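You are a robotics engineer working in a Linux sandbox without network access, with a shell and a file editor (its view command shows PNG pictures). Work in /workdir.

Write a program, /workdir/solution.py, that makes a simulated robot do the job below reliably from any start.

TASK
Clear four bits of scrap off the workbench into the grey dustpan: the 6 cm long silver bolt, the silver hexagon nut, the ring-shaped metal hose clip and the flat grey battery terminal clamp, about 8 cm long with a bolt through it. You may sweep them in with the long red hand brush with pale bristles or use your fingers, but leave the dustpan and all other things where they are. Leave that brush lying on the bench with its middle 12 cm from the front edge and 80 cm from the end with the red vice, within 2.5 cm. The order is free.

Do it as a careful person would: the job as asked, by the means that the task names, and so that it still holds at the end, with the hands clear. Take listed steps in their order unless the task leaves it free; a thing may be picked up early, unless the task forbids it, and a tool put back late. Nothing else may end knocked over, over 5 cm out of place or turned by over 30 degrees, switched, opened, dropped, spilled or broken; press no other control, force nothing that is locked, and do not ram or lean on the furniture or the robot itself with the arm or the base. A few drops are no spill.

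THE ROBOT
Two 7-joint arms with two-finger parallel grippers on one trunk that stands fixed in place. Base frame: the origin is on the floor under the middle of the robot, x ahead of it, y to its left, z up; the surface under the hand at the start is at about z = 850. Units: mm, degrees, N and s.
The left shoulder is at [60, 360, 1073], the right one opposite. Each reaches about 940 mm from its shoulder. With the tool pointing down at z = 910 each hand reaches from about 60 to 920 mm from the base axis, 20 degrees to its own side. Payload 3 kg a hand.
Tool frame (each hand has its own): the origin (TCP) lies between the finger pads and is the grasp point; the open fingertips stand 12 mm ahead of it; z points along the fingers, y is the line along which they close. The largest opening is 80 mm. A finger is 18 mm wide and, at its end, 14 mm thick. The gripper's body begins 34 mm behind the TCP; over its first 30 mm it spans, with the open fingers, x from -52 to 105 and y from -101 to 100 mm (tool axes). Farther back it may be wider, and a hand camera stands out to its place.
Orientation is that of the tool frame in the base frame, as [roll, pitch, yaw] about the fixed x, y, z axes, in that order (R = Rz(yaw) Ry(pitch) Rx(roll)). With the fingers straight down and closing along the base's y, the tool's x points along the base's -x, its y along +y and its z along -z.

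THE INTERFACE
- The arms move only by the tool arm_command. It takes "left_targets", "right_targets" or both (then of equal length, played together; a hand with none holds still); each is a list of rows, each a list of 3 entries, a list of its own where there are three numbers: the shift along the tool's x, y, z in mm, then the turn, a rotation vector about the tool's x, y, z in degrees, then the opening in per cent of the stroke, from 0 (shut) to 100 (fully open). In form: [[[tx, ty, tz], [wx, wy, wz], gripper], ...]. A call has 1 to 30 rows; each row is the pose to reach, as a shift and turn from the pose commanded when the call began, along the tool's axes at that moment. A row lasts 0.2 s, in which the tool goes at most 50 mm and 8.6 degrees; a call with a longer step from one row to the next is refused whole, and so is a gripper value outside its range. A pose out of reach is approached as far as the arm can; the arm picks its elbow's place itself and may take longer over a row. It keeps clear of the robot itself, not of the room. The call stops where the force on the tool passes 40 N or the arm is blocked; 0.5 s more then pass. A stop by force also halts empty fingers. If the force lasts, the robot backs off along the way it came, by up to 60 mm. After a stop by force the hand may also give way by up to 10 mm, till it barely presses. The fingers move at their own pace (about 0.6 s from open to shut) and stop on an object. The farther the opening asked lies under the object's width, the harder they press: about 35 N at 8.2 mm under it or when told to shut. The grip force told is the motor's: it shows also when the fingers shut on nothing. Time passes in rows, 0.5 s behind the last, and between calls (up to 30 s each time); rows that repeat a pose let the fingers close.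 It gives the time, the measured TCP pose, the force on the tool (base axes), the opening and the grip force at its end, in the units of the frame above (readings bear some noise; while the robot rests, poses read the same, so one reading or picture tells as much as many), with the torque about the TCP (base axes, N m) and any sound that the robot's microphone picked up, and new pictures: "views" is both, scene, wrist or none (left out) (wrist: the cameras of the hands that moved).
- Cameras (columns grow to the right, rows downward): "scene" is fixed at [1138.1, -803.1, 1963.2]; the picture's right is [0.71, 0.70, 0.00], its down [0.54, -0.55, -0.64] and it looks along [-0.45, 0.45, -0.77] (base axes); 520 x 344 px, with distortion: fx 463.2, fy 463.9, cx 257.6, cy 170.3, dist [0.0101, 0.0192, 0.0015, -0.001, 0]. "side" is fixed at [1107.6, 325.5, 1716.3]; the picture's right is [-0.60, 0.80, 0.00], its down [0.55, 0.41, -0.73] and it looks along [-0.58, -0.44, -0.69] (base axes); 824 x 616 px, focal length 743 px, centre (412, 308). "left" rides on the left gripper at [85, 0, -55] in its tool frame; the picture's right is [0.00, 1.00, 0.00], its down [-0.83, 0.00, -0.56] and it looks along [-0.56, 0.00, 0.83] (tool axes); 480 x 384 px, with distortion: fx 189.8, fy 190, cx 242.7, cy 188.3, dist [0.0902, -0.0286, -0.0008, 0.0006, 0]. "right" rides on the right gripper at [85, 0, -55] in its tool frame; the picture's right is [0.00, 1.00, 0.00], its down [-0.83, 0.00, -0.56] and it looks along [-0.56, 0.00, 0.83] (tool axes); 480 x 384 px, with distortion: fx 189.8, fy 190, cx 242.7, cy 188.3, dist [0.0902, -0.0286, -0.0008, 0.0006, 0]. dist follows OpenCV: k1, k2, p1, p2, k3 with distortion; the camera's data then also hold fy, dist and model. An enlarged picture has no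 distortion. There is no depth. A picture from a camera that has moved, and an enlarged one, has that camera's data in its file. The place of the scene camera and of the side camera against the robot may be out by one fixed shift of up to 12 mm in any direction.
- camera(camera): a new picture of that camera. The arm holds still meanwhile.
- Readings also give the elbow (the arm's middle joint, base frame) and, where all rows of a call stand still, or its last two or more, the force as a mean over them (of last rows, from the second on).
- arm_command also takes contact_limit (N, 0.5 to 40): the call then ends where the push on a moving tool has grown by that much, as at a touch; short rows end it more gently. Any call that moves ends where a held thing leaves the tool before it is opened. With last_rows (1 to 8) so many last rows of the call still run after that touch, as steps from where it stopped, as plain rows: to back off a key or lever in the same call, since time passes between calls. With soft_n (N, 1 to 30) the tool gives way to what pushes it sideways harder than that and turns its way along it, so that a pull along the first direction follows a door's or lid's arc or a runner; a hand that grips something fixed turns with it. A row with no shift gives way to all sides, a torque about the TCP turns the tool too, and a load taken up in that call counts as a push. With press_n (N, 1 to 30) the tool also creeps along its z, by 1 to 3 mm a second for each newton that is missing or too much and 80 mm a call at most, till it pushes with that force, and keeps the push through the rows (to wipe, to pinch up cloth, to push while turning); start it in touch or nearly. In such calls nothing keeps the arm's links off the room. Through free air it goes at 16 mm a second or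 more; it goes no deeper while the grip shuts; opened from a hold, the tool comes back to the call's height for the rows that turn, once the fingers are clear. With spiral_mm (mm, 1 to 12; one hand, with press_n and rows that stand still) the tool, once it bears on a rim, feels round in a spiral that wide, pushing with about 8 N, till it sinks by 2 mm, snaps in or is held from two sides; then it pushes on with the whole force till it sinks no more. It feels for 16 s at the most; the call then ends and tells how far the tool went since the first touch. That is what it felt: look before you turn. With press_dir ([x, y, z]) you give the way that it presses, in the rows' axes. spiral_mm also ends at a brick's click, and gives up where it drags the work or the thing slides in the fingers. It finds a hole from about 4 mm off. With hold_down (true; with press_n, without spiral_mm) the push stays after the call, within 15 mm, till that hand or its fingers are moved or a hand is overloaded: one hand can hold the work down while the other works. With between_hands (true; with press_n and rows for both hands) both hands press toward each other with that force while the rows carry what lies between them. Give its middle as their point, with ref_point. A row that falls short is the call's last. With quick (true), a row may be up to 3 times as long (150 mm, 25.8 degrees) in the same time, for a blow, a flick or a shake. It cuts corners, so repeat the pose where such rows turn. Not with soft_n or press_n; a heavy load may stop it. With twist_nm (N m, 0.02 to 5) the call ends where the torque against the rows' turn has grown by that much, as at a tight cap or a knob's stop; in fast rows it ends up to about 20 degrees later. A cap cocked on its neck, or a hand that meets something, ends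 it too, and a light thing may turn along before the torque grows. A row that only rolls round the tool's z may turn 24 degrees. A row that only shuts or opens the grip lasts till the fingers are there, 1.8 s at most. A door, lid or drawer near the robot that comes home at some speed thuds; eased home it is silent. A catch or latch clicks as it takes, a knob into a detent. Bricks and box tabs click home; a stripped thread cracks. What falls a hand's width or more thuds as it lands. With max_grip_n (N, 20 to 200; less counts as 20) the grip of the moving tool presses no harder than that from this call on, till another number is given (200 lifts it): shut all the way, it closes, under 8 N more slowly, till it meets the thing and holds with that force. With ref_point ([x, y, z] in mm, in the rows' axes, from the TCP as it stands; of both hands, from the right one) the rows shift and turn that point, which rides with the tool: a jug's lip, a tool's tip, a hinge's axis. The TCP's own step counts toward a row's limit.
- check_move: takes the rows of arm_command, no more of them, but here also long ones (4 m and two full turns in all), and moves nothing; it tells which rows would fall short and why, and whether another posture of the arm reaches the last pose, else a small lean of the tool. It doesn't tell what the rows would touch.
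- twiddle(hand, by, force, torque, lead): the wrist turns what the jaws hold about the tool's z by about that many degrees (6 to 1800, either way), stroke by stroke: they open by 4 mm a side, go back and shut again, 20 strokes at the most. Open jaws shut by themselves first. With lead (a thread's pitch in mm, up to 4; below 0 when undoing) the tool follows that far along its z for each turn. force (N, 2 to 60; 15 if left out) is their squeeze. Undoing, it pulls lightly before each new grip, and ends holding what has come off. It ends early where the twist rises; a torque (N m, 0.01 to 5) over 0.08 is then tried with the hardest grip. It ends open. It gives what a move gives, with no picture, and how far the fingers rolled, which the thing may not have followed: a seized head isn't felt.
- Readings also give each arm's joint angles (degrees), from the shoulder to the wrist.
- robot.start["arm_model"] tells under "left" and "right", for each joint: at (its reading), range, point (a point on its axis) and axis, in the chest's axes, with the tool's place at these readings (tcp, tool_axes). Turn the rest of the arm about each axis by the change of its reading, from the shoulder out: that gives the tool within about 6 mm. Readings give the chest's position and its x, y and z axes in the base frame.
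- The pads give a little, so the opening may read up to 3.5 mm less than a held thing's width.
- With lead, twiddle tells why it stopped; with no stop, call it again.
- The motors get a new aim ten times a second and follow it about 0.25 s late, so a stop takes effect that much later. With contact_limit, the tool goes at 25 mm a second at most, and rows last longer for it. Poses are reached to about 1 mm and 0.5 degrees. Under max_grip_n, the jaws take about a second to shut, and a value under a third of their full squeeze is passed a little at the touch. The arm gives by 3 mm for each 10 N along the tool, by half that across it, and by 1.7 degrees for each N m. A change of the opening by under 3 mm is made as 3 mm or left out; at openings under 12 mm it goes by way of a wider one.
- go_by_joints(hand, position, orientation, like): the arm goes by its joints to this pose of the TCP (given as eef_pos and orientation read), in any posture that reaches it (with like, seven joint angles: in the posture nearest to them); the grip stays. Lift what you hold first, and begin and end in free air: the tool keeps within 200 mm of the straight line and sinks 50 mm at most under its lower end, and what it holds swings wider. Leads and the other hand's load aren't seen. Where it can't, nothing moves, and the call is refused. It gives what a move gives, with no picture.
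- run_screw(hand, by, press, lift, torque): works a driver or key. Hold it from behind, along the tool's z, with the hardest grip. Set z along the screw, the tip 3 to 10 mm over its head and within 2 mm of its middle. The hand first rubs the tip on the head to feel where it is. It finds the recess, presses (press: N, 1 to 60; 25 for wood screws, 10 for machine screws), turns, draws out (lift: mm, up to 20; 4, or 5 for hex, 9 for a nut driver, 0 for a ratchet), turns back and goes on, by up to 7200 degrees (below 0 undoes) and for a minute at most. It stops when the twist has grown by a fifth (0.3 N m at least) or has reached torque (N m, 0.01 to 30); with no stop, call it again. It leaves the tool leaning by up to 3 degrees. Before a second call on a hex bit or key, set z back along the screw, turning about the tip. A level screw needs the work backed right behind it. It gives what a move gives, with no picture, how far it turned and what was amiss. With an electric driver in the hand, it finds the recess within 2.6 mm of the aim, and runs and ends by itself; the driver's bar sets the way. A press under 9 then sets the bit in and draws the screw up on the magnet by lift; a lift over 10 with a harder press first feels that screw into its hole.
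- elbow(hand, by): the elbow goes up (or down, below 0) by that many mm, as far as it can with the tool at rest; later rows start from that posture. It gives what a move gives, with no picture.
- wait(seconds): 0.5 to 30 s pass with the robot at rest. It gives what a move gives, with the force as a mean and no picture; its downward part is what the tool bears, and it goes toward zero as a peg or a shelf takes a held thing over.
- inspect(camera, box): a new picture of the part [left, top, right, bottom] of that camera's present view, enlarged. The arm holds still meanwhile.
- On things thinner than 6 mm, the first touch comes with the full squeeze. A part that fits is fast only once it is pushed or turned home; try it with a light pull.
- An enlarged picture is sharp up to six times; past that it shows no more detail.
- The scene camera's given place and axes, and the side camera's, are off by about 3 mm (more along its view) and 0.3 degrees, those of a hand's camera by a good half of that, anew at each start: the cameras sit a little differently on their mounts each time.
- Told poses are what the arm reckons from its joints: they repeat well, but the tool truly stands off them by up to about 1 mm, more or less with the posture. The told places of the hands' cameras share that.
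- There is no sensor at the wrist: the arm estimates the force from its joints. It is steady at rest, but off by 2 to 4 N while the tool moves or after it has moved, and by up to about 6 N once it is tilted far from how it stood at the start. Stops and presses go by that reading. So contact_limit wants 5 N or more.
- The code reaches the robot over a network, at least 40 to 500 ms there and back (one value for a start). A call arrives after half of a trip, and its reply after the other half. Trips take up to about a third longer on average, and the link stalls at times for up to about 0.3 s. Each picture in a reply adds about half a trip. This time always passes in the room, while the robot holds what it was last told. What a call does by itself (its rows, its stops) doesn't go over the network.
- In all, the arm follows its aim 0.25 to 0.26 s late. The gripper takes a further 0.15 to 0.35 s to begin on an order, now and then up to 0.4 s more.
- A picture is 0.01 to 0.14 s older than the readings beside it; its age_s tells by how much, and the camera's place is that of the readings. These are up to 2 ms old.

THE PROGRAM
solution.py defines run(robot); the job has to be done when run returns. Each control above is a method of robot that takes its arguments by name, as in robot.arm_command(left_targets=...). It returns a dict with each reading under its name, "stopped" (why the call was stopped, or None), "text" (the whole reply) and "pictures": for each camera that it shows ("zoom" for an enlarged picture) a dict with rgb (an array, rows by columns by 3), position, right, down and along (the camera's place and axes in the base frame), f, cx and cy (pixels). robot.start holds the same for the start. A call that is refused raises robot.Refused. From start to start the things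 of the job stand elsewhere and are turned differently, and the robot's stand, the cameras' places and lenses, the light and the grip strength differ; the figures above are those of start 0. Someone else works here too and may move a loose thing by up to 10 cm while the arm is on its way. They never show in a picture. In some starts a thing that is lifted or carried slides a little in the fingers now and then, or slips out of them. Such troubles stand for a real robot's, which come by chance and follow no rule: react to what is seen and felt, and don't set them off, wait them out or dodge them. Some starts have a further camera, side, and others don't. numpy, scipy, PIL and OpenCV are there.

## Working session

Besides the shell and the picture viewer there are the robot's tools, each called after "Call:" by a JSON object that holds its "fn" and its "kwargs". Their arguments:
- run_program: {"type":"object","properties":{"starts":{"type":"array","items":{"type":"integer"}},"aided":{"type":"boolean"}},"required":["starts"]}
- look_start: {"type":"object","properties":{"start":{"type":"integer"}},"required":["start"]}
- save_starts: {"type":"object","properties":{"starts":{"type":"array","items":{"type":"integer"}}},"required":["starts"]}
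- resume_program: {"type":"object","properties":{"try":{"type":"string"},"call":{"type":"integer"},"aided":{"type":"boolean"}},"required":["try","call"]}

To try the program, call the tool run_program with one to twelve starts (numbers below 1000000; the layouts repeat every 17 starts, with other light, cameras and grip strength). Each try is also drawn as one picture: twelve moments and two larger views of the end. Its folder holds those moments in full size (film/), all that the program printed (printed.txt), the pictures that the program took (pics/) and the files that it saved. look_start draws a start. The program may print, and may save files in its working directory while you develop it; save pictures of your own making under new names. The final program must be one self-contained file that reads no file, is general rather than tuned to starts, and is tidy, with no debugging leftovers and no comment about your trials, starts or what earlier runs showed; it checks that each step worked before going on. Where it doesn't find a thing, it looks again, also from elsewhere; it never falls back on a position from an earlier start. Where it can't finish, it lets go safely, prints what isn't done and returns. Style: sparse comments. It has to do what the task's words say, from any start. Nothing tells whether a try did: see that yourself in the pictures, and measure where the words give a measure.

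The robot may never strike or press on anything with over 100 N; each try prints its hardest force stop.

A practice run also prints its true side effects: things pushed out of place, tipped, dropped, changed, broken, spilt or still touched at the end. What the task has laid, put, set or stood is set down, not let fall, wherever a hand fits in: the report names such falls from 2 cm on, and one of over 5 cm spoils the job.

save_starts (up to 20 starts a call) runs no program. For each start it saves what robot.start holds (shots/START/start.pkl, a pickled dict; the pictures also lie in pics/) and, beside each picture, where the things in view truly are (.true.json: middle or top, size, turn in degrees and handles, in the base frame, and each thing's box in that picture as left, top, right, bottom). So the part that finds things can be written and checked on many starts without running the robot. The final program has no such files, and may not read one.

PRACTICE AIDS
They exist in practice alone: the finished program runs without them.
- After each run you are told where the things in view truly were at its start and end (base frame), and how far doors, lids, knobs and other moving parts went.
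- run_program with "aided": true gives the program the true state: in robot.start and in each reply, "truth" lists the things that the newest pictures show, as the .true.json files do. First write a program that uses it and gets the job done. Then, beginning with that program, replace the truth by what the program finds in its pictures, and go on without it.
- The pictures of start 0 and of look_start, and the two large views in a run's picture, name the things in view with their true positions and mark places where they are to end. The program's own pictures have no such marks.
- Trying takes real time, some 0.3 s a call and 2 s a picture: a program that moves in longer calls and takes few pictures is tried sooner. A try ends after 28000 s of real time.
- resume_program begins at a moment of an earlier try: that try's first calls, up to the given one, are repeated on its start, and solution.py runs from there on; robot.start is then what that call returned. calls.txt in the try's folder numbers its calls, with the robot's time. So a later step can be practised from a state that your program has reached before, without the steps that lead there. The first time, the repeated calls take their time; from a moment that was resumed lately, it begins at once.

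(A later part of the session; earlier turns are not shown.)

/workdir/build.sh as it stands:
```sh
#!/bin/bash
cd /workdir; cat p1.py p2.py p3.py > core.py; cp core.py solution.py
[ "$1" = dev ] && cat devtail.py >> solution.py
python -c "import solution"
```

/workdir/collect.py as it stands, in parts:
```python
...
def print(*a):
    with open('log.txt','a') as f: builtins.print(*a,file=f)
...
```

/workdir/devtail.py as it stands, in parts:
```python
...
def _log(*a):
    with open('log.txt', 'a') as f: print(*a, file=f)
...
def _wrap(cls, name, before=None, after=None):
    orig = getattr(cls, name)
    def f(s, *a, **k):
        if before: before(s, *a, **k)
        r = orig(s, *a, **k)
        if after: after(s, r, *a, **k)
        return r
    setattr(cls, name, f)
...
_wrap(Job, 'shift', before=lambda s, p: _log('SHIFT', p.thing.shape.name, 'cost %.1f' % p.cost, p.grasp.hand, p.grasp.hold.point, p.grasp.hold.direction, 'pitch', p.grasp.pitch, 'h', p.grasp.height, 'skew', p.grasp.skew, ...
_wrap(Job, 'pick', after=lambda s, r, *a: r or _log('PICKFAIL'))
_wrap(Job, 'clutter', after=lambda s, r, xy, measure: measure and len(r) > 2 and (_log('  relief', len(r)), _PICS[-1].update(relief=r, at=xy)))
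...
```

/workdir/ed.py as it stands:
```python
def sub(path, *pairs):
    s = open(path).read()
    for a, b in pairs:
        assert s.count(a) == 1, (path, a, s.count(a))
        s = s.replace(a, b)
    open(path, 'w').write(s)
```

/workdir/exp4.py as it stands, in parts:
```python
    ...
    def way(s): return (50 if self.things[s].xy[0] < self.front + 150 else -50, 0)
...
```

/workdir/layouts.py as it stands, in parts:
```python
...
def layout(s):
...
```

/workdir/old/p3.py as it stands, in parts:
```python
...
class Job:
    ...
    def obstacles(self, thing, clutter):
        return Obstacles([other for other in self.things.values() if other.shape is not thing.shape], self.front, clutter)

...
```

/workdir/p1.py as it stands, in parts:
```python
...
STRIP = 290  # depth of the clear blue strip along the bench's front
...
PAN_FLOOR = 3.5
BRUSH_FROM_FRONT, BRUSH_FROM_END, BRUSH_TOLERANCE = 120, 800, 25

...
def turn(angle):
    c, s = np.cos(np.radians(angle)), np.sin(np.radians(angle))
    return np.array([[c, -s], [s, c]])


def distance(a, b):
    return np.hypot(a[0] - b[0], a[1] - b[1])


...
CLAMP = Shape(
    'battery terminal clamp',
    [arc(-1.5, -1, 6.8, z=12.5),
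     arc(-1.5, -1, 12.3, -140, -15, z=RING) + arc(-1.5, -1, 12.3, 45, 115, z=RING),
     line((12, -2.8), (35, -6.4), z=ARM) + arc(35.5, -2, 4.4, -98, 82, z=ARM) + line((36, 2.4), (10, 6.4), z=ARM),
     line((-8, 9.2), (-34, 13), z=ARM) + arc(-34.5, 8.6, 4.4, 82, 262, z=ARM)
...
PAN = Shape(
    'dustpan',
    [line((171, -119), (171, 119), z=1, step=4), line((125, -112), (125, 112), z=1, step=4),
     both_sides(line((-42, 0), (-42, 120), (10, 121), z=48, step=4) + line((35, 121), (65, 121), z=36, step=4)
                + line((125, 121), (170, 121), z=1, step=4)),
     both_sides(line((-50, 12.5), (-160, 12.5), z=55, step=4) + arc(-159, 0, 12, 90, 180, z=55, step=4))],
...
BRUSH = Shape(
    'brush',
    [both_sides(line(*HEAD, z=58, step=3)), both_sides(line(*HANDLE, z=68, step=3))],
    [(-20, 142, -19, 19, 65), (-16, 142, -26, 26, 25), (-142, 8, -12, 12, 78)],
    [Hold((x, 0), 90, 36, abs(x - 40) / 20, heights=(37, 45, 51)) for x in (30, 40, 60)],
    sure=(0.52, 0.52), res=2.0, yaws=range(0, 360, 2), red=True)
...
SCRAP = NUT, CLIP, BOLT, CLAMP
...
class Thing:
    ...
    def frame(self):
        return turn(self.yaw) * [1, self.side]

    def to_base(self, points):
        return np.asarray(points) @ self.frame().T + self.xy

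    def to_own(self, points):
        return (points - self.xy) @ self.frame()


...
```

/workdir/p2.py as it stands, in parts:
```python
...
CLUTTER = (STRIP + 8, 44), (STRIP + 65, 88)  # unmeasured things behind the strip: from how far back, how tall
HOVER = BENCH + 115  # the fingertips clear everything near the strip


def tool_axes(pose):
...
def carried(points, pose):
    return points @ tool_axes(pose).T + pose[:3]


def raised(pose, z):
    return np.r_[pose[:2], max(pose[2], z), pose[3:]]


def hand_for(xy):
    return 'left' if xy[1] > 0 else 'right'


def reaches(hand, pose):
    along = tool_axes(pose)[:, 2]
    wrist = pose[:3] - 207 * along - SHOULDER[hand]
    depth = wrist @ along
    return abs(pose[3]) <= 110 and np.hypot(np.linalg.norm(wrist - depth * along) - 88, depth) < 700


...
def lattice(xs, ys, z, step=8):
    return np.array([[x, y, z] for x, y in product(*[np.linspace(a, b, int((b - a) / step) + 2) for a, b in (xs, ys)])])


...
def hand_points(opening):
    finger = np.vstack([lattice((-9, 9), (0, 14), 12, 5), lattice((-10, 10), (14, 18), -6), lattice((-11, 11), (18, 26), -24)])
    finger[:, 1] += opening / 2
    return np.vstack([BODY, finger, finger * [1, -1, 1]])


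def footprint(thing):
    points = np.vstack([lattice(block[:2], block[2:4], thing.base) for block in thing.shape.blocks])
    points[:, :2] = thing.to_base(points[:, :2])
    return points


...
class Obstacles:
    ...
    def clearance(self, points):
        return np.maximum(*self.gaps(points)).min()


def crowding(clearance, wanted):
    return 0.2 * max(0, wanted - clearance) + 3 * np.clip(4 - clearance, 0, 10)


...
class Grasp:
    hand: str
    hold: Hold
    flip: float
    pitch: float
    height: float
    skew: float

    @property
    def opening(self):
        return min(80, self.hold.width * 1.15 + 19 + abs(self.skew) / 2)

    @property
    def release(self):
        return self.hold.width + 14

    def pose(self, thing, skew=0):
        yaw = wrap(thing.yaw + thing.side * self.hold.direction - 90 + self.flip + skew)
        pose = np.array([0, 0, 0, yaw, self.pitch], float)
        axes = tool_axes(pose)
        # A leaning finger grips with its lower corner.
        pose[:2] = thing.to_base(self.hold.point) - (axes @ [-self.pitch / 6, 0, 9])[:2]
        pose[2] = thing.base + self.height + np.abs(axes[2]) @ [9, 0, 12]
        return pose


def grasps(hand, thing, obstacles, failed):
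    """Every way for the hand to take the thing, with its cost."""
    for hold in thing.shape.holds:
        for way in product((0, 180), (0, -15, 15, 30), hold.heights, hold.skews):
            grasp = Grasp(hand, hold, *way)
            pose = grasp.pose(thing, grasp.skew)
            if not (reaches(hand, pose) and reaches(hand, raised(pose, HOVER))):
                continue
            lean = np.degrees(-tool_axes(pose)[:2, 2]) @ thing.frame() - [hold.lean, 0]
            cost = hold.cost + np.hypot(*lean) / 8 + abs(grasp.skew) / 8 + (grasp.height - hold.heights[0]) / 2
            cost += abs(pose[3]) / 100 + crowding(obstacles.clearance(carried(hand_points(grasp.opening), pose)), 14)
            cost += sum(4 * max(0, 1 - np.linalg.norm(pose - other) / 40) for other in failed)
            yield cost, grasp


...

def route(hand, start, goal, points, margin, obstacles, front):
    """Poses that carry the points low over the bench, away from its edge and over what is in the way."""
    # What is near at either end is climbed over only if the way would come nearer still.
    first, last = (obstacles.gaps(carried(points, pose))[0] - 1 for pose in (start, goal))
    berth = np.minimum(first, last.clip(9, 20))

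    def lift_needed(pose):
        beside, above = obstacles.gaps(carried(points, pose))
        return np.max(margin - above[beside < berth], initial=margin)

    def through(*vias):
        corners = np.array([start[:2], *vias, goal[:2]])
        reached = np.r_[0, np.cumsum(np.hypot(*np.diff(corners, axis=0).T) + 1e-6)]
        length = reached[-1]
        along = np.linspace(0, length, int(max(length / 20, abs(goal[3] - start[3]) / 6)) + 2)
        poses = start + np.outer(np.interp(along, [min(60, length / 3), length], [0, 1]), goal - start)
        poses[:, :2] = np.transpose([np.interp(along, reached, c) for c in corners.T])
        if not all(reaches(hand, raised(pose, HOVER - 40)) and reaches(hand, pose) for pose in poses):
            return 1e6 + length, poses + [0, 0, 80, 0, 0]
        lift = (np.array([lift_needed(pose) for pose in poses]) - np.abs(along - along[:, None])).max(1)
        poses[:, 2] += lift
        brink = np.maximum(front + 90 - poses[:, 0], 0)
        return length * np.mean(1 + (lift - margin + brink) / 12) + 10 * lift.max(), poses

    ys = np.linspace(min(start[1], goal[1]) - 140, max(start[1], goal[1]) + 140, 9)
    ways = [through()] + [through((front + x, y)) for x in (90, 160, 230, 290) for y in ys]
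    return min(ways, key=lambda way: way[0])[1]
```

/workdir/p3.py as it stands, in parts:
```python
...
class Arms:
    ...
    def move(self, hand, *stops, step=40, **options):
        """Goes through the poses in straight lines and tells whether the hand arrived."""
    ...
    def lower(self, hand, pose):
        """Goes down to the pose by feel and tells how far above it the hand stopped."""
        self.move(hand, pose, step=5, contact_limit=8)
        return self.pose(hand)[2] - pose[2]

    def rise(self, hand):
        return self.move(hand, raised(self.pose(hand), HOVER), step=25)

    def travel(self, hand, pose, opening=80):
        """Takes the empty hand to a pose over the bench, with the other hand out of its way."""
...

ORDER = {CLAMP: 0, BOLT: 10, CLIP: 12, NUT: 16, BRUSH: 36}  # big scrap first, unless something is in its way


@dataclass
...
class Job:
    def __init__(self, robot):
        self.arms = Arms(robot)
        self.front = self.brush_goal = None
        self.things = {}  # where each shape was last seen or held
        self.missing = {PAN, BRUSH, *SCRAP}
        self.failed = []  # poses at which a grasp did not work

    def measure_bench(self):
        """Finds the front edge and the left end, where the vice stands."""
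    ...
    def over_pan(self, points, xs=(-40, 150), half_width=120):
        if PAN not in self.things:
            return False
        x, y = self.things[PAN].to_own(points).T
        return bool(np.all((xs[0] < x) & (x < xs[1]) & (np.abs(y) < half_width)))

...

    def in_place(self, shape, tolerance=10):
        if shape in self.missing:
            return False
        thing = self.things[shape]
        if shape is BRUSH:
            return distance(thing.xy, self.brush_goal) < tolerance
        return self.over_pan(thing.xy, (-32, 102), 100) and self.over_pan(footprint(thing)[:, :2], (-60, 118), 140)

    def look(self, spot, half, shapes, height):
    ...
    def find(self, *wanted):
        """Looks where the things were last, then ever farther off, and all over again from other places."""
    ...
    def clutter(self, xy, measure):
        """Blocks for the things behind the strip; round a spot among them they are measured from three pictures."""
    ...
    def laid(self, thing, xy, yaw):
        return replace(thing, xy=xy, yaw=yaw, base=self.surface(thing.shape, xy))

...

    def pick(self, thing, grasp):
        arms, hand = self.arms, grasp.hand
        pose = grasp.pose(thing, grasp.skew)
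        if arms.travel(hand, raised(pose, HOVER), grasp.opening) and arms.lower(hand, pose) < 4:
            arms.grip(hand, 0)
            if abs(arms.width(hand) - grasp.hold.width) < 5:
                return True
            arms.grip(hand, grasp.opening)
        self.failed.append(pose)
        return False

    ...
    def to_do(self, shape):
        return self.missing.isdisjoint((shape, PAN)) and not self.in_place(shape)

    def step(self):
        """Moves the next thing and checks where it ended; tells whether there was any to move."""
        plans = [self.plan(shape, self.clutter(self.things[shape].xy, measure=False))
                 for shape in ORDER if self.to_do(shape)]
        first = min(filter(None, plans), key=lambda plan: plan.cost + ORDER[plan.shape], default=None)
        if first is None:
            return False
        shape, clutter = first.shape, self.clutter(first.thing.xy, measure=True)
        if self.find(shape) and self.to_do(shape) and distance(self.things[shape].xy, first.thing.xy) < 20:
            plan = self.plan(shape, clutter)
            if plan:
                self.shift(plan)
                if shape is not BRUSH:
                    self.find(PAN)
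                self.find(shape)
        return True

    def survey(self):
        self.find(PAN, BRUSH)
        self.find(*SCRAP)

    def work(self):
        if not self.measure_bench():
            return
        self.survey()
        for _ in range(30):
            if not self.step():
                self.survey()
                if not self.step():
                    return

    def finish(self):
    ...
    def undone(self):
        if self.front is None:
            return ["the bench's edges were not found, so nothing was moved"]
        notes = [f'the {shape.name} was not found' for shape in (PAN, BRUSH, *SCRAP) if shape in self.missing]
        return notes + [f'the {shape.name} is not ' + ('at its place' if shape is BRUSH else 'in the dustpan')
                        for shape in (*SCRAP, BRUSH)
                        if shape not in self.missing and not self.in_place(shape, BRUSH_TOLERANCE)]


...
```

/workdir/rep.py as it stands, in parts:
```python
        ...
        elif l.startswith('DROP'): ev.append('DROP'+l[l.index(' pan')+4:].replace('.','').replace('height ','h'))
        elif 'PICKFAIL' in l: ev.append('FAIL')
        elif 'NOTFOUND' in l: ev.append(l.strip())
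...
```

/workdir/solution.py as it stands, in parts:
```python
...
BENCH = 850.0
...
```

```bash
cd /workdir && cp p2.py old/p2_a.py && cp p3.py old/p3_a.py
python - <<'EOF'
from ed import sub
sub('p2.py',
('''    skew: float

    @property''','''    skew: float
    room: float = 0  # left round the open hand

    @property'''),
('''            cost += abs(pose[3]) / 100 + crowding(obstacles.clearance(carried(hand_points(grasp.opening), pose)), 14)
''','''            grasp.room = obstacles.clearance(carried(hand_points(grasp.opening), pose))
            cost += abs(pose[3]) / 100 + crowding(grasp.room, 14)
'''),
('''def route(hand,''','''def presses(hand, thing, shift, obstacles):
    """Every pose in which the shut fingertips can bear on the thing and draw it by the shift, with its cost."""
    edges, points = np.vstack(thing.shape.outline), hand_points(0)
    steps = np.linspace(0, [*shift, 0], int(np.hypot(*shift) / 15) + 2)
    for (*point, _, _, top), yaw, aside in product(edges[::len(edges) // 8], range(-105, 106, 15), (0, -7, 7)):
        pose = np.r_[thing.to_base(point) + turn(yaw) @ [0, aside], thing.base + top + 12, yaw, 0]
        if reaches(hand, raised(pose, HOVER)) and reaches(hand, pose + [*shift, 0, 0, 0]):
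            start = carried(points, pose)
            if obstacles.clearance(start) > 0:
                room = min(obstacles.clearance(start + step) for step in steps)
                if room > 0:
                    yield crowding(room, 10) + distance(pose, thing.xy) / 10 + abs(aside) / 4, pose


def route(hand,'''))
sub('p3.py',
('''        self.failed = []  # poses at which a grasp did not work
''','''        self.failed = []  # poses at which a grasp did not work
        self.tries = dict.fromkeys(ORDER, 0)
'''),
('''    def in_place(self, shape, tolerance=10):
        if shape in self.missing:
            return False
        thing = self.things[shape]
        if shape is BRUSH:
            return distance(thing.xy, self.brush_goal) < tolerance
        return self.over_pan(thing.xy, (-32, 102), 100) and self.over_pan(footprint(thing)[:, :2], (-60, 118), 140)
''','''    def in_place(self, thing, slack=0):
        if thing.shape is BRUSH:
            return distance(thing.xy, self.brush_goal) < 10 + slack
        return (self.over_pan(thing.xy, (-32 - slack, 102 + slack), 100 + slack)
                and self.over_pan(footprint(thing)[:, :2], (-60, 118 + slack), 140))
'''),
('''    def pick(self, thing, grasp):''','''    def shifts(self, hand, thing, obstacles):
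        """Straight ways to where a cramped thing is in place or can be gripped, with their costs."""
        for angle, length in product(range(0, 360, 30), (30, 70, 130)):
            shift = turn(self.things[PAN].yaw + angle) @ [length, 0]
            target = self.laid(thing, thing.xy + shift, thing.yaw)
            room = obstacles.clearance(footprint(target))
            safe = self.front + 45 < target.xy[0] < max(self.front + STRIP - 20, thing.xy[0] + 25)
            if safe and room > 3 and self.over_pan(target.xy) == self.over_pan(thing.xy):
                costs = [0] if self.in_place(target) else [cost for cost, _ in grasps(hand, target, obstacles, [])]
                yield min(costs, default=99) + crowding(room, 15) + length / 30, shift

    def slide(self, thing, obstacles):
        """Draws a thing clear of a wall or a neighbour under the fingertips; tells whether there was a way to."""
        arms, hand = self.arms, hand_for(thing.xy)
        for _, shift in sorted(self.shifts(hand, thing, obstacles), key=lambda way: way[0])[:8]:
            _, pose = min(presses(hand, thing, shift, obstacles), key=lambda way: way[0], default=(0, None))
            if pose is not None:
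                if arms.travel(hand, raised(pose, HOVER), 0) and arms.lower(hand, pose - [0, 0, 3, 0, 0]) < 15:
                    arms.move(hand, arms.pose(hand) + [*shift, 0, 0, 0], step=8, press_n=6, contact_limit=15)
                    self.things[thing.shape] = replace(thing, xy=thing.xy + (arms.pose(hand) - pose)[:2])
                arms.rise(hand)
                return True
        return False

    def pick(self, thing, grasp):'''),
('''        return self.missing.isdisjoint((shape, PAN)) and not self.in_place(shape)
''','''        return self.missing.isdisjoint((shape, PAN)) and not self.in_place(self.things[shape])
'''),
('''                 for shape in ORDER if self.to_do(shape)]''','''                 for shape in ORDER if self.to_do(shape) and self.tries[shape] < TRIES]'''),
('''        if self.find(shape) and self.to_do(shape) and distance(self.things[shape].xy, first.thing.xy) < 20:
            plan = self.plan(shape, clutter)
            if plan:
                self.shift(plan)
                if shape is not BRUSH:
''','''        self.tries[shape] += 1
        if self.find(shape) and self.to_do(shape) and distance(self.things[shape].xy, first.thing.xy) < 20:
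            plan = self.plan(shape, clutter)
            if plan:
                slid = plan.grasp.room < 1 and shape in SCRAP and self.slide(plan.thing, plan.obstacles)
                if not slid and plan.grasp.room > -4:
                    self.shift(plan)
                if shape is not BRUSH:
'''),
('''        for _ in range(30):
            if not self.step():
                self.survey()
                if not self.step():
                    return
''','''        while self.step():
            while self.step():
                pass
            self.survey()
'''),
('''unless something is in its way
''','''unless something is in its way
TRIES = 9  # for each thing
'''),
('''not self.in_place(shape, BRUSH_TOLERANCE)]''','''not self.in_place(self.things[shape], slack=14)]'''))
sub('p1.py',('BRUSH_FROM_FRONT, BRUSH_FROM_END, BRUSH_TOLERANCE = 120, 800, 25','BRUSH_FROM_FRONT, BRUSH_FROM_END = 120, 800'))
sub('devtail.py',("_wrap(Job, 'pick',","_wrap(Job, 'slide', before=lambda s, t, o: _log('SLIDE', t.shape.name, 'pan', s.things[PAN].to_own(t.xy).round().tolist()), after=lambda s, r, *a: r or _log('NOSLIDE'))\n_wrap(Job, 'pick',"))
sub('rep.py',("        elif 'PICKFAIL' in l:","        elif l.startswith('SLIDE'): ev.append('SLIDE-'+l.split(' pan')[0].split()[-1]+l.split(' pan')[1].replace('.0','').replace(' ',''))\n        elif 'NOSLIDE' in l: ev.append('none')\n        elif 'PICKFAIL' in l:"))
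EOF
./build.sh
cat > slidetest.py <<'EOF'
import os; os.environ['OMP_NUM_THREADS']='1'; os.environ['OPENBLAS_NUM_THREADS']='1'
import sys,time; from layouts import *
from multiprocessing import Pool
class R: start={}
def one(a):
    s,i,xy,yaw=a; sh=SCRAP[i]
    L=layout(s); j=Job(R); j.things=L; j.missing=set(); f=j.front=L[CLAMP].xy[0]-372; j.brush_goal=np.array([f+120,L[CLAMP].xy[1]+428])
    pan=L[PAN]; t=L[sh]=j.laid(L[sh],pan.to_base(xy),pan.yaw+yaw); t0=time.time()
    if j.in_place(t): return f'{sh.name[-5:]}{xy}: in'
    p=j.plan(sh,j.clutter(t.xy,False)); o=f'{sh.name[-5:]}{xy}: room {p.grasp.room:.0f}'
    if p.grasp.room<1:
        hand=hand_for(t.xy)
        for k,(c,shift) in enumerate(sorted(j.shifts(hand,t,p.obstacles),key=lambda w:w[0])[:8]):
            c2,pose=min(presses(hand,t,shift,p.obstacles),key=lambda w:w[0],default=(0,None))
            if pose is not None:
                o+=f' slide#{k} {(shift@pan.frame()).round().astype(int).tolist()} c{c:.0f}+{c2:.0f}'; break
        else: o+=' NONE'
    return o+f' {time.time()-t0:.0f}s'
if __name__=='__main__':
    s=int(sys.argv[1])
    C=[(s,0,xy,10) for xy in ((-53,70),(-58,70),(-66,70),(-80,70),(-100,70),(-60,40),(-100,25),(-60,-90),(0,131),(0,145),(0,-135),(60,131),(0,108),(-30,108))]
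    C+=[(s,1,xy,y) for xy,y in (((-66,70),0),((-75,-70),90),((-100,60),40),((10,143),90))]
    C+=[(s,2,xy,y) for xy,y in (((-53,70),90),((-62,70),90),((-70,70),40),((-78,-70),0),((10,131),0),((10,109),0),((-34,50),90))]
    C+=[(s,3,xy,y) for xy,y in (((10,137),0),((60,137),180),((10,150),30),((10,103),0))]
    print(' | '.join(Pool(2).map(one,C,1)))
EOF
python slidetest.py 16; python slidetest.py 14
```

```text
nut(-53, 70): room -4 NONE 7s | nut(-58, 70): room -6 slide#0 [-130, 0] c7+14 4s | nut(-66, 70): room -6 slide#0 [-130, 0] c7+12 5s | nut(-80, 70): room -6 slide#0 [-130, 0] c7+11 5s | nut(-100, 70): room -3 slide#0 [-70, 0] c5+11 5s | nut(-60, 40): room -4 slide#0 [-113, 65] c7+14 4s | nut(-100, 25): room -3 NONE 7s | nut(-60, -90): room -4 slide#0 [-130, 0] c5+8 4s | nut(0, 131): room -1 slide#0 [-70, 0] c5+5 3s | nut(0, 145): room 9 3s | nut(0, -135): room -1 NONE 4s | nut(60, 131): room 7 3s | nut(0, 108): room -1 slide#0 [0, -30] c1+2 3s | nut(-30, 108): room -1 NONE 5s |  clip(-66, 70): room -3 slide#0 [-130, 0] c5+6 4s |  clip(-75, -70): room -4 slide#0 [-130, 0] c6+3 4s |  clip(-100, 60): room -4 slide#0 [-70, 0] c5+3 4s |  clip(10, 143): room 7 2s | bolt(-53, 70): room -6 NONE 6s | bolt(-62, 70): room -6 slide#0 [-130, 0] c6+5 3s | bolt(-70, 70): room -6 slide#0 [-130, 0] c11+3 4s | bolt(-78, -70): room -11 slide#0 [-130, 0] c5+8 4s | bolt(10, 131): room 2 2s | bolt(10, 109): room -0 slide#0 [15, -26] c1+13 2s | bolt(-34, 50): room 0 NONE 6s | clamp(10, 137): room 2 1s | clamp(60, 137): room 0 slide#0 [26, 15] c29+1 2s | clamp(10, 150): room 2 1s | clamp(10, 103): room -0 slide#0 [15, -26] c1+1 2s
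nut(-53, 70): room -4 NONE 6s | nut(-58, 70): room -6 slide#0 [-113, 65] c4+14 4s | nut(-66, 70): room -6 slide#0 [-113, 65] c4+12 4s | nut(-80, 70): room -2 slide#0 [-113, 65] c4+11 5s | nut(-100, 70): room -1 slide#0 [-61, 35] c4+11 5s | nut(-60, 40): room -4 NONE 6s | nut(-100, 25): room -3 NONE 7s | nut(-60, -90): room -4 slide#1 [-15, 26] c34+11 4s | nut(0, 131): room -2 slide#0 [-130, 0] c9+6 4s | nut(0, 145): room 9 3s | nut(0, -135): room -1 NONE 3s | nut(60, 131): room 7 3s | nut(0, 108): room 0 slide#0 [0, -30] c1+5 3s | nut(-30, 108): room 0 NONE 5s |  clip(-66, 70): room -3 slide#0 [-113, 65] c5+6 3s |  clip(-75, -70): room -4 slide#1 [-26, 15] c37+3 3s |  clip(-100, 60): room -4 slide#0 [-61, 35] c5+6 3s |  clip(10, 143): room 7 2s | bolt(-53, 70): room -6 NONE 5s | bolt(-62, 70): room -6 slide#0 [-113, 65] c6+5 3s | bolt(-70, 70): room -5 slide#0 [-113, 65] c6+3 3s | bolt(-78, -70): room -11 NONE 5s | bolt(10, 131): room -3 slide#0 [-130, 0] c12+10 3s | bolt(10, 109): room 2 2s | bolt(-34, 50): room 0 NONE 5s | clamp(10, 137): room 2 1s | clamp(60, 137): room 0 slide#0 [-61, 35] c23+1 3s | clamp(10, 150): room 2 1s | clamp(10, 103): room 1 slide#0 [15, -26] c1+1 2s
```

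```bash
cd /workdir && python - <<'EOF'
from ed import sub
sub('p2.py',
('''    finger = np.vstack([lattice((-9, 9), (0, 14), 12, 5), lattice((-10, 10), (14, 18), -6), lattice((-11, 11), (18, 26), -24)])
''','''    """Points in the tool frame on the hand's underside and on the ground that its fingers close over."""
    finger = np.vstack([lattice((-9, 9), (-opening / 2, 14), 12, 5), lattice((-10, 10), (14, 18), -6),
                        lattice((-11, 11), (18, 26), -24)])
'''),
('''            if obstacles.clearance(start) > 0:
                room = min(obstacles.clearance(start + step) for step in steps)
                if room > 0:
''','''            if obstacles.clearance(start) > GRAZE:
                room = min(obstacles.clearance(start + step) for step in steps)
                if room > GRAZE:
'''),
('''HOVER = BENCH + 115  # the fingertips clear everything near the strip
''','''HOVER = BENCH + 115  # the fingertips clear everything near the strip
GRAZE = -3  # the least clearance worth a try by feel; the blocks are a little too large
'''))
sub('p3.py',
('''                if arms.travel(hand, raised(pose, HOVER), 0) and arms.lower(hand, pose - [0, 0, 3, 0, 0]) < 15:
                    arms.move(hand, arms.pose(hand) + [*shift, 0, 0, 0], step=8, press_n=6, contact_limit=15)
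''','''                if arms.travel(hand, raised(pose, HOVER), 0) and 1.5 < arms.lower(hand, pose - [0, 0, 4, 0, 0]) < 12:
                    pressed = arms.pose(hand) - [0, 0, 2, 0, 0]
                    arms.move(hand, pressed, pressed + [*shift, 0, 0, 0], step=8, contact_limit=20)
'''),
('plan.grasp.room > -4','plan.grasp.room > GRAZE'))
EOF
./build.sh; python slidetest.py 16 | tr '|' '\n' | grep -E "NONE|c[23][0-9]\+" | tr '\n' '|'; ./build.sh dev; cat exp3.py >> solution.py
```

```text
 nut(0, -135): room -1 NONE 5s | bolt(-34, 50): room -5 NONE 6s | clamp(10, 137): room -3 slide#0 [-70, 0] c21+2 3s | clamp(60, 137): room -4 slide#0 [26, 15] c29+1 3s |
```

Call:
{"fn": "run_program", "kwargs": {"starts": [3,14,15,16], "aided": true}}

```text
start 3: the program ran to its end; ended at 1341 s after 723 calls; force stops 0; side effects: none; picture: runs/015_start3/film.png
truly, at the start (base frame, mm): bolt middle [621.0, -10.0, 859.0], turned -81.0 degrees; dustpan top [510.0, -300.0, 855.0], turned -90.0 degrees; nut middle [372.0, -27.0, 854.0], turned 64.0 degrees; hose clip middle [423.0, 148.0, 856.0], turned 33.0 degrees; battery terminal clamp middle [732.0, -308.0, 859.0], turned -98.0 degrees; hand brush middle [505.0, 312.0, 889.0], turned -90.0 degrees; workbench top top [880.0, -70.0, 850.0], turned -90.0 degrees; dustpan middle [510.0, -262.0, 882.0], turned -90.0 degrees; purple battery pack release button middle [773.0, 316.0, 895.0], slid to -0.0 (shut 0.0, open 3.0); small washer middle [674.0, 260.0, 853.0], turned -90.0 degrees; cover bolt middle [759.0, 225.0, 884.0], turned -90.0 degrees; black card end middle [715.0, 268.0, 853.0], turned to 0.0 degrees (shut 0.0, open 150.0); cover bolt middle [670.0, 136.0, 884.0], turned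 -90.0 degrees; round cream release button middle [774.0, -286.0, 900.0], slid to -0.0 (shut 0.0, open 4.0); terminal clamp bolt middle [731.0, -288.0, 861.0], turned to -0.0 degrees (shut 0.0, open 720.0); plastic tag middle [681.0, -169.0, 851.0], turned -90.0 degrees
truly, at the end (base frame, mm): bolt middle [574.0, -328.0, 860.0], turned 72.0 degrees; dustpan top [510.0, -300.0, 855.0], turned -90.0 degrees; nut middle [589.0, -235.0, 861.0], turned -1.0 degrees; hose clip middle [449.0, -330.0, 860.0], turned 52.0 degrees; battery terminal clamp middle [529.0, -309.0, 860.0], turned -87.0 degrees; hand brush middle [481.0, 120.0, 889.0], turned -90.0 degrees; workbench top top [880.0, -70.0, 850.0], turned -90.0 degrees; spare purple pack release button middle [703.0, -552.0, 892.0], slid to -0.0 (shut 0.0, open 3.0); parts scale tare button middle [689.0, 520.0, 869.0], slid to -0.0 (shut 0.0, open 2.0); dustpan middle [510.0, -262.0, 882.0], turned -90.0 degrees; vice jaw middle [370.0, 810.0, 920.0], slid to 0.0 (shut 0.0, open 80.0); terminal clamp bolt middle [524.0, -289.0, 862.0], turned to -0.0 degrees (shut 0.0, open 720.0); sponge middle [710.0, -660.0, 866.0]; spare purple pack middle [750.0, -545.0, 875.0], turned -82.0 degrees
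truly, parts that move: purple battery pack release button slides from 0 (shut) to 3 (open) mm: -0 at the start, -0 to -0 on the way, -0 at the end; black card end turns from 0 (shut) to 150 (open) degrees: 0 at the start, 0 to 0 on the way, 0 at the end; round cream release button slides from 0 (shut) to 4 (open) mm: -0 at the start, -0 to -0 on the way, -0 at the end; terminal clamp bolt turns from 0 (shut) to 720 (open) degrees: -0 at the start, -0 to -0 on the way, -0 at the end; black card end turns from 0 (shut) to 150 (open) degrees: 0 at the start, 0 to 0 on the way, 0 at the end; parts scale tare button slides from 0 (shut) to 2 (open) mm: -0 at the start, -0 to -0 on the way, -0 at the end; black card end turns from 0 (shut) to 150 (open) degrees: 0 at the start, 0 to 0 on the way, 0 at the end; vice jaw slides from 0 (shut) to 80 (open) mm: 0 at the start, 0 to 0 on the way, 0 at the end
Not done: the nut was not found

start 14: the program ran to its end; ended at 1301 s after 575 calls; force stops 0; side effects: none; picture: runs/015_start14/film.png
truly, at the start (base frame, mm): bolt middle [512.0, 4.0, 859.0], turned -157.0 degrees; dustpan top [543.0, -479.0, 855.0], turned -79.0 degrees; nut middle [500.0, 107.0, 854.0], turned 88.0 degrees; hose clip middle [607.0, 63.0, 856.0], turned 40.0 degrees; battery terminal clamp middle [782.0, -308.0, 859.0], turned -98.0 degrees; hand brush middle [614.0, 300.0, 889.0], turned -90.0 degrees; workbench top top [930.0, -70.0, 850.0], turned -90.0 degrees; cover bolt middle [720.0, 136.0, 884.0], turned -90.0 degrees; small washer middle [724.0, 260.0, 853.0], turned -90.0 degrees; cover bolt middle [809.0, 225.0, 884.0], turned -90.0 degrees; black card end middle [765.0, 268.0, 853.0], turned to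 0.0 degrees (shut 0.0, open 150.0); cover bolt middle [753.0, 16.0, 884.0], turned -90.0 degrees; plastic tag middle [730.0, 65.0, 851.0], turned -90.0 degrees; purple battery pack release button middle [823.0, 316.0, 895.0], slid to -0.0 (shut 0.0, open 3.0); flywheel middle [841.0, 104.0, 875.0], turned -90.0 degrees; flattened wiper sleeve middle [830.0, 266.0, 853.0], turned -90.0 degrees
truly, at the end (base frame, mm): bolt middle [643.0, -438.0, 859.0], turned -75.0 degrees; dustpan top [544.0, -480.0, 855.0], turned -79.0 degrees; nut middle [471.0, -520.0, 858.0], turned 103.0 degrees; hose clip middle [713.0, -324.0, 868.0], turned -3.0 degrees; battery terminal clamp middle [606.0, -480.0, 860.0], turned -96.0 degrees; hand brush middle [531.0, 119.0, 889.0], turned -90.0 degrees; workbench top top [930.0, -70.0, 850.0], turned -90.0 degrees; dustpan middle [537.0, -443.0, 882.0], turned -79.0 degrees; terminal clamp bolt middle [604.0, -459.0, 862.0], turned to -0.0 degrees (shut 0.0, open 720.0); vice jaw middle [420.0, 810.0, 920.0], slid to 0.0 (shut 0.0, open 80.0); spare purple pack release button middle [753.0, -552.0, 892.0], slid to -0.0 (shut 0.0, open 3.0); parts scale tare button middle [739.0, 520.0, 869.0], slid to -0.0 (shut 0.0, open 2.0); vice screw bar middle [345.0, 810.0, 896.0], turned to 0.0 degrees (shut 0.0, open 200.0)
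truly, parts that move: black card end turns from 0 (shut) to 150 (open) degrees: 0 at the start, 0 to 0 on the way, 0 at the end; purple battery pack release button slides from 0 (shut) to 3 (open) mm: -0 at the start, -0 to -0 on the way, -0 at the end; vice jaw slides from 0 (shut) to 80 (open) mm: 0 at the start, 0 to 0 on the way, 0 at the end; parts scale tare button slides from 0 (shut) to 2 (open) mm: -0 at the start, -0 to -0 on the way, -0 at the end; spare purple pack release button slides from 0 (shut) to 3 (open) mm: -0 at the start, -0 to -0 on the way, -0 at the end; vice screw bar turns from 0 (shut) to 200 (open) degrees: 0 at the start, 0 to 0 on the way, 0 at the end; round cream release button slides from 0 (shut) to 4 (open) mm: -0 at the start, -0 to -0 on the way, -0 at the end; terminal clamp bolt turns from 0 (shut) to 720 (open) degrees: -0 at the start, -0 to -0 on the way, -0 at the end
Not done: the hose clip was not found

start 15: the program ran to its end; ended at 523 s after 221 calls; force stops 1, the hardest at 40 N; side effects: none; picture: runs/015_start15/film.png
truly, at the start (base frame, mm): bolt middle [455.0, -34.0, 859.0], turned 133.0 degrees; dustpan top [522.0, -390.0, 855.0], turned -95.0 degrees; nut middle [621.0, -144.0, 854.0], turned -57.0 degrees; hose clip middle [495.0, 178.0, 856.0], turned -53.0 degrees; battery terminal clamp middle [782.0, -358.0, 859.0], turned -98.0 degrees; hand brush middle [672.0, 288.0, 889.0], turned -90.0 degrees; workbench top top [930.0, -120.0, 850.0], turned -90.0 degrees; cover bolt middle [720.0, 86.0, 884.0], turned -90.0 degrees; cover bolt middle [809.0, 175.0, 884.0], turned -90.0 degrees; small washer middle [724.0, 210.0, 853.0], turned -90.0 degrees; purple battery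 pack release button middle [823.0, 266.0, 895.0], slid to -0.0 (shut 0.0, open 3.0); black card end middle [765.0, 218.0, 853.0], turned to 0.0 degrees (shut 0.0, open 150.0); flattened wiper sleeve middle [830.0, 216.0, 853.0], turned -90.0 degrees; cover bolt middle [753.0, -34.0, 884.0], turned -90.0 degrees; plastic tag middle [730.0, 15.0, 851.0], turned -90.0 degrees; flywheel middle [841.0, 54.0, 875.0], turned -90.0 degrees
truly, at the end (base frame, mm): bolt middle [444.0, -389.0, 862.0], turned 86.0 degrees; dustpan top [522.0, -390.0, 855.0], turned -95.0 degrees; nut middle [549.0, -374.0, 858.0], turned -63.0 degrees; hose clip middle [579.0, -427.0, 860.0], turned -51.0 degrees; battery terminal clamp middle [510.0, -380.0, 860.0], turned -102.0 degrees; hand brush middle [529.0, 69.0, 889.0], turned -90.0 degrees; workbench top top [930.0, -120.0, 850.0], turned -90.0 degrees; dustpan middle [525.0, -352.0, 882.0], turned -95.0 degrees; vice jaw middle [420.0, 760.0, 920.0], slid to 0.0 (shut 0.0, open 80.0); terminal clamp bolt middle [510.0, -360.0, 861.0], turned to -0.0 degrees (shut 0.0, open 720.0); vice screw bar middle [345.0, 760.0, 896.0], turned to 0.0 degrees (shut 0.0, open 200.0); spare purple pack release button middle [753.0, -602.0, 892.0], slid to -0.0 (shut 0.0, open 3.0); parts scale tare button middle [739.0, 470.0, 869.0], slid to -0.0 (shut 0.0, open 2.0)
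truly, parts that move: purple battery pack release button slides from 0 (shut) to 3 (open) mm: -0 at the start, -0 to -0 on the way, -0 at the end; black card end turns from 0 (shut) to 150 (open) degrees: 0 at the start, 0 to 0 on the way, 0 at the end; vice jaw slides from 0 (shut) to 80 (open) mm: 0 at the start, 0 to 0 on the way, 0 at the end; vice screw bar turns from 0 (shut) to 200 (open) degrees: 0 at the start, 0 to 0 on the way, 0 at the end; parts scale tare button slides from 0 (shut) to 2 (open) mm: -0 at the start, -0 to -0 on the way, -0 at the end; spare purple pack release button slides from 0 (shut) to 3 (open) mm: -0 at the start, -0 to -0 on the way, -0 at the end; round cream release button slides from 0 (shut) to 4 (open) mm: -0 at the start, -0 to -0 on the way, -0 at the end; terminal clamp bolt turns from 0 (shut) to 720 (open) degrees: -0 at the start, -0 to -0 on the way, -0 at the end
Done: the scrap is in the dustpan and the brush is at its place.

start 16: the program ran to its end; ended at 966 s after 525 calls; force stops 0; side effects: none; picture: runs/015_start16/film.png
truly, at the start (base frame, mm): bolt middle [586.0, -10.0, 859.0], turned -125.0 degrees; dustpan top [560.0, -300.0, 855.0], turned -90.0 degrees; nut middle [546.0, 47.0, 854.0], turned -134.0 degrees; hose clip middle [462.0, 165.0, 856.0], turned -155.0 degrees; battery terminal clamp middle [782.0, -308.0, 859.0], turned -98.0 degrees; hand brush middle [526.0, 319.0, 889.0], turned -90.0 degrees; workbench top top [930.0, -70.0, 850.0], turned -90.0 degrees; cover bolt middle [720.0, 136.0, 884.0], turned -90.0 degrees; dustpan middle [560.0, -262.0, 882.0], turned -90.0 degrees; small washer middle [724.0, 260.0, 853.0], turned -90.0 degrees; round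 cream release button middle [824.0, -286.0, 900.0], slid to -0.0 (shut 0.0, open 4.0); plastic tag middle [730.0, 65.0, 851.0], turned -90.0 degrees; cover bolt middle [753.0, 16.0, 884.0], turned -90.0 degrees; plastic tag middle [731.0, -169.0, 851.0], turned -90.0 degrees; cover bolt middle [809.0, 225.0, 884.0], turned -90.0 degrees; terminal clamp bolt middle [781.0, -288.0, 861.0], turned to -0.0 degrees (shut 0.0, open 720.0)
truly, at the end (base frame, mm): bolt middle [482.0, -327.0, 860.0], turned -86.0 degrees; dustpan top [560.0, -300.0, 855.0], turned -90.0 degrees; nut middle [640.0, -134.0, 858.0], turned -178.0 degrees; hose clip middle [545.0, -338.0, 860.0], turned -179.0 degrees; battery terminal clamp middle [602.0, -310.0, 860.0], turned -87.0 degrees; hand brush middle [531.0, 118.0, 889.0], turned -90.0 degrees; workbench top top [930.0, -70.0, 850.0], turned -90.0 degrees; vice jaw middle [420.0, 810.0, 920.0], slid to 0.0 (shut 0.0, open 80.0); dustpan middle [560.0, -262.0, 882.0], turned -90.0 degrees; spare purple pack release button middle [753.0, -552.0, 892.0], slid to -0.0 (shut 0.0, open 3.0); parts scale tare button middle [739.0, 520.0, 869.0], slid to -0.0 (shut 0.0, open 2.0); vice screw bar middle [345.0, 810.0, 896.0], turned to 0.0 degrees (shut 0.0, open 200.0); terminal clamp bolt middle [596.0, -291.0, 862.0], turned to -0.0 degrees (shut 0.0, open 720.0)
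truly, parts that move: round cream release button slides from 0 (shut) to 4 (open) mm: -0 at the start, -0 to -0 on the way, -0 at the end; terminal clamp bolt turns from 0 (shut) to 720 (open) degrees: -0 at the start, -0 to -0 on the way, -0 at the end; black card end turns from 0 (shut) to 150 (open) degrees: 0 at the start, 0 to 0 on the way, 0 at the end; spare purple pack release button slides from 0 (shut) to 3 (open) mm: -0 at the start, -0 to -0 on the way, -0 at the end; purple battery pack release button slides from 0 (shut) to 3 (open) mm: -0 at the start, -0 to -0 on the way, -0 at the end; vice jaw slides from 0 (shut) to 80 (open) mm: 0 at the start, 0 to 0 on the way, 0 at the end; parts scale tare button slides from 0 (shut) to 2 (open) mm: -0 at the start, -0 to -0 on the way, -0 at the end; vice screw bar turns from 0 (shut) to 200 (open) degrees: 0 at the start, 0 to 0 on the way, 0 at the end
Not done: the nut was not found
```

```bash
cd /workdir && python rep.py 015 | sed -E 's/(<[0-9]+ [a-z]+ [0-9.]+ MISS> ?){3,}/<MISS..> /g' | cut -c1-700; for s in 3 14 15 16; do echo == $s; grep -E "TRUTH (nut|hose)|SLIDE|40 N \(" runs/015_start$s/log.txt | grep -E "SLIDE|tilt [1-9][0-9]|40 N" | cut -c1-170 | head -8; done
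```

```text
3 looks 308 clamp/r:8p15 DROP [71 20] h22 bolt/r:9 DROP [-56  93] h66 nut/r:2 DROP [-37  81] h63 <MISS..> NOTFOUND ['nut'] clip/r:10 DROP [-360  -57] h16 clip/r:6 slip clip/r:6 brush/l:3 SLIDE-bolt[-60,56] SLIDE-bolt[-109,57] bolt/r:12p15 <134 nut 0.83 MISS> <137 bolt 1.06 FALSE> <139 nut 0.82 MISS> <181 nut 0.70 MISS> NOTFOUND ['nut'] <MISS..> NOTFOUND ['nut'] cpu 217
14 looks 232 clamp/r:7p15 DROP [-27 153] h69 clamp/r:12 bolt/r:5 DROP [-32  94] h67 clip/r:6 DROP [-61 112] h66 nut/r:3 FAIL nut/r:17p-15 DROP [-426  102] h14 nut/r:3 brush/l:4 SLIDE-clip[-71,131] SLIDE-bolt[15,107] SLIDE-bolt[15,106] SLIDE-bolt[15,106] SLIDE-bolt[15,106] SLIDE-bolt[15,106] SLIDE-bolt[15,107] SLIDE-bolt[15,106] SLIDE-bolt[15,106] SLIDE-clip[-73,130] <78 clip 0.54 MISS> <118 clip 0.65 MISS> NOTFOUND ['hose clip'] <163 clip 0.56 MISS> <207 clip 0.63 MISS> NOTFOUND ['hose clip'] cpu 301
15 looks 73 clamp/r:8p15 DROP [ 40 144] h69 bolt/r:4 DROP [ 51 -79] h63 clip/r:6 slip DROP [-91  78] h66 clip/r:6 nut/r:6 DROP [24 22] h42 SLIDE-clamp[14,148] STOP! SLIDE-clamp[17,153] clamp/r:17p-15 brush/l:4 cpu 133
16 looks 212 clamp/r:8p15 DROP [71 40] h22 bolt/r:7p15 slip DROP [-141  -61] h40 bolt/r:9 slip bolt/r:8 nut/r:4 DROP [-59  80] h63 clip/r:13p-15 DROP [-289  -64] h17 clip/r:9 brush/l:3 SLIDE-nut[-59,79] <MISS..> NOTFOUND ['nut'] <MISS..> NOTFOUND ['nut'] cpu 150
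== 3
      TRUTH nut [589.0, -227.0, 912.0, 61.0, 920.0] -> [589.0, -235.0, 849.0, -1.0, 873.0] tilt 90
SLIDE bolt pan [-60.0, 56.0]
SLIDE bolt pan [-109.0, 57.0]
== 14
      TRUTH hose clip [634.0, -360.0, 916.0, 50.0, 929.0] -> [660.0, -353.0, 846.0, -112.0, 863.0] tilt 175
SLIDE hose clip pan [-71.0, 131.0]
      TRUTH hose clip [660.0, -353.0, 846.0, -112.0, 863.0] -> [658.0, -351.0, 846.0, -113.0, 863.0] tilt 175
SLIDE bolt pan [15.0, 107.0]
SLIDE bolt pan [15.0, 106.0]
SLIDE bolt pan [15.0, 106.0]
SLIDE bolt pan [15.0, 106.0]
SLIDE bolt pan [15.0, 106.0]
== 15
SLIDE battery terminal clamp pan [14.0, 148.0]
    366.4 r 5 g [680, -393, 876] [180, 0, 165] w 0.0 0.1 F [0.4, 1.4, 0.0] STOP stopped in row 4 (right hand): the force on the tool passed its limit at 40 N (the reading
SLIDE battery terminal clamp pan [17.0, 153.0]
== 16
SLIDE nut pan [-59.0, 79.0]
      TRUTH nut [638.0, -204.0, 850.0, -125.0, 858.0] -> [640.0, -134.0, 846.0, -178.0, 870.0] tilt 90
```

```bash
cd /workdir && f(){ grep -v "^ *look" runs/015_start$1/log.txt | grep -A$3 "SLIDE $2" | grep -vE "find|^--| w (79|80)" | head -$4 | sed 's/\.0\b//g; s/stopped in row.*changed by as much.*/touch/; s/stopped in row.*passed its limit.*/40N/; s/X \[.*//' | cut -c1-130; }; f 14 "bolt" 6 10; echo; f 14 "hose" 8 14; echo; f 15 "batt" 9 18; echo; f 16 nut 8 8; echo; f 3 bolt 8 14; grep -nE "look.*nut.*MISS" runs/015_start16/log.txt | head -3 | cut -c1-150;  grep -nE "look.*nut.*MISS" runs/015_start3/log.txt | head -2 | cut -c1-150
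```

```text
SLIDE bolt pan [15, 107]
    494.9 r 14  [645, -414, 965] [180, 0, 105] w 0 30.2 F [-1.3, 1.1, -0.3]  
    498.4 r 19 g [646, -414, 912] [-180, 0, 105] w 0 29.3 F [-1, 0.1, 1.2] STOP touch
    499.8 r 3  [644, -415, 964] [180, 0, 105] w 0 29.8 F [-0.7, 2.1, -0.3]  
SLIDE bolt pan [15, 106]
    519.3 r 14  [645, -414, 965] [180, 0, 105] w 0 29.6 F [0, 0.5, 0.6]  
    522.7 r 19 g [646, -414, 912] [180, 0, 105] w 0 29.8 F [-0.9, 1, 2.2] STOP touch
    524 r 3  [645, -414, 965] [180, 0, 105] w 0 29.3 F [-0.4, 0.7, -0.5]  
SLIDE bolt pan [15, 106]
    543.5 r 14  [645, -414, 965] [180, 0, 105] w 0 29.7 F [-1.3, 1.6, 0.7]  

SLIDE hose clip pan [-71, 131]
    464.3 r 8  [669, -340, 966] [-180, 0, -150] w 0 29.7 F [-0.3, 0.5, -0.3]  
    469.3 r 20 g [671, -340, 875] [180, 0, -150] w 0 29.7 F [-1.2, 1.6, 1.6] STOP touch
      TRUTH hose clip [660, -353, 846, -112, 863] -> [658, -351, 846, -113, 863] tilt 175
    473.1 r 10 g [657, -271, 873] [180, 0, -150] w 0 29.4 F [-1, 0.8, 0.3]  
    474.6 r 4  [658, -271, 965] [180, 0, -150] w 0 29.6 F [-0.4, 0.5, -0.9]  
SLIDE hose clip pan [-73, 130]
    692.9 r 17  [652, -326, 965] [-180, 0, 90] w 0 22 F [-0.2, 1.1, 1.2]  
    698 r 20 g [654, -327, 873] [180, 0, 90] w 0 21.7 F [-0.8, 0.9, 1.7] STOP touch
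      TRUTH hose clip [658, -351, 846, -113, 865] -> [713, -320, 836, -3, 900] tilt 91
    701.8 r 10 g [640, -258, 870] [-180, 0, 90] w 0 22.4 F [0.4, 0, -0.8]  
    703.4 r 4  [640, -258, 964] [180, 0, 90] w 0 22.4 F [-1.4, 1.5, -0.6]  

SLIDE battery terminal clamp pan [14, 148]
    359.9 r 6  [670, -386, 965] [180, 0, 165] w 0 27.6 F [0.2, 0.8, -0.7]  
    364.8 r 19 g [671, -387, 876] [180, 0, 165] w 0 27.5 F [-0.5, 0, -0.9] STOP touch
      TRUTH battery terminal clamp [669, -381, 850, -95, 863] -> [674, -385, 850, -95, 863] tilt 0
    366.4 r 5 g [680, -393, 876] [180, 0, 165] w 0 0.1 F [0.4, 1.4, 0] STOP 40N
    367.9 r 4  [680, -392, 965] [180, 0, 165] w 0 0 F [-0.6, 0.8, 0.3]  
SLIDE battery terminal clamp pan [17, 153]
    390.8 r 6  [675, -390, 964] [180, 0, 165] w 0 22.2 F [0.2, 2.7, -0.2]  
    395.6 r 19 g [675, -390, 876] [180, 0, 165] w 0 22.1 F [-1.3, 0.7, -1] STOP touch
      TRUTH battery terminal clamp [674, -385, 850, -95, 863] -> [689, -395, 838, -101, 879] tilt 37
    397.7 r 5 g [700, -407, 875] [180, 0, 165] w 0 21.6 F [0.4, 1.7, 0.9]  
      TRUTH battery terminal clamp [689, -395, 838, -101, 879] -> [689, -394, 844, -97, 868] tilt 18
    399.3 r 4  [700, -408, 964] [-180, 0, 165] w 0 22.5 F [1, 1.3, -1]  

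SLIDE nut pan [-59, 79]
    418.5 r 7  [634, -190, 965] [-180, 0, 180] w 0 33 F [-1.3, 1.8, -1]  
    423.4 r 20 g [634, -190, 870] [180, 0, 180] w 0 33 F [0.5, 0.6, 1.5] STOP touch
      TRUTH nut [638, -204, 850, -125, 858] -> [640, -134, 846, -178, 870] tilt 90
    429.5 r 18 g [633, -59, 867] [-180, 0, -180] w 0 33.2 F [-1.5, 2, 1.1]  
    431 r 4  [632, -59, 965] [-180, 0, -180] w 0 33.8 F [-1.6, 0.3, -1.2]  

SLIDE bolt pan [-60, 56]
    679.6 r 6  [567, -192, 965] [-180, 0, -180] w 0 31.7 F [-1.5, -0.6, 0.4]  
    684.5 r 21 g [568, -192, 874] [180, 0, -180] w 0 32.5 F [-0.5, 0.1, -0.8] STOP touch
      TRUTH bolt [565, -202, 843, -168, 872] -> [567, -152, 839, -163, 872] tilt 120
    690.6 r 18 g [568, -61, 872] [180, 0, 180] w 0 32.1 F [-0.4, 0, -0.8]  
    692.1 r 4  [568, -61, 965] [180, 0, 180] w 0 32.7 F [-1.2, 0.3, -1.3]  
SLIDE bolt pan [-109, 57]
    709.2 r 7  [589, -156, 965] [-180, 0, 165] w 0 34.6 F [-0.3, 0.5, 0.7]  
    713.9 r 19 g [590, -155, 879] [180, 0, 165] w 0 33.9 F [-2.3, 0.4, 1.4] STOP touch
      TRUTH bolt [567, -152, 840, -162, 872] -> [580, -127, 843, -162, 871] tilt 120
    716 r 5 g [603, -130, 879] [-180, 0, 165] w 0 33.8 F [-3.5, -2.5, 4.8]  
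      TRUTH bolt [580, -127, 843, -162, 871] -> [579, -128, 839, -162, 872] tilt 120
    717.5 r 4  [604, -130, 962] [-180, 0, 165] w 0 34.7 F [-2.8, -0.3, -0.8]  
230:  look 44 [638, -73] 340 [nut 0.61 [640, -135] 32 e1.4 MISS]
232:  look 45 [591, -80] 340 [nut 0.68 [556, -109] -5 e87.6 MISS]
328:  look 89 [651, -160] 290 [nut 0.54 [639, -132] 23 e1.8 MISS]
111:  look 30 [590, -228] 340 [nut 0.82 [529, -309] 13 e95.0 MISS] [bolt 1.59 [565, -204] -166 e2.3]
115:  look 32 [541, -240] 340 [nut 0.82 [529, -308] 43 e94.6 MISS] [bolt 1.59 [565, -205] -167 e2.6] [clamp 1.70 [529, -310] -86 e0.6]
```

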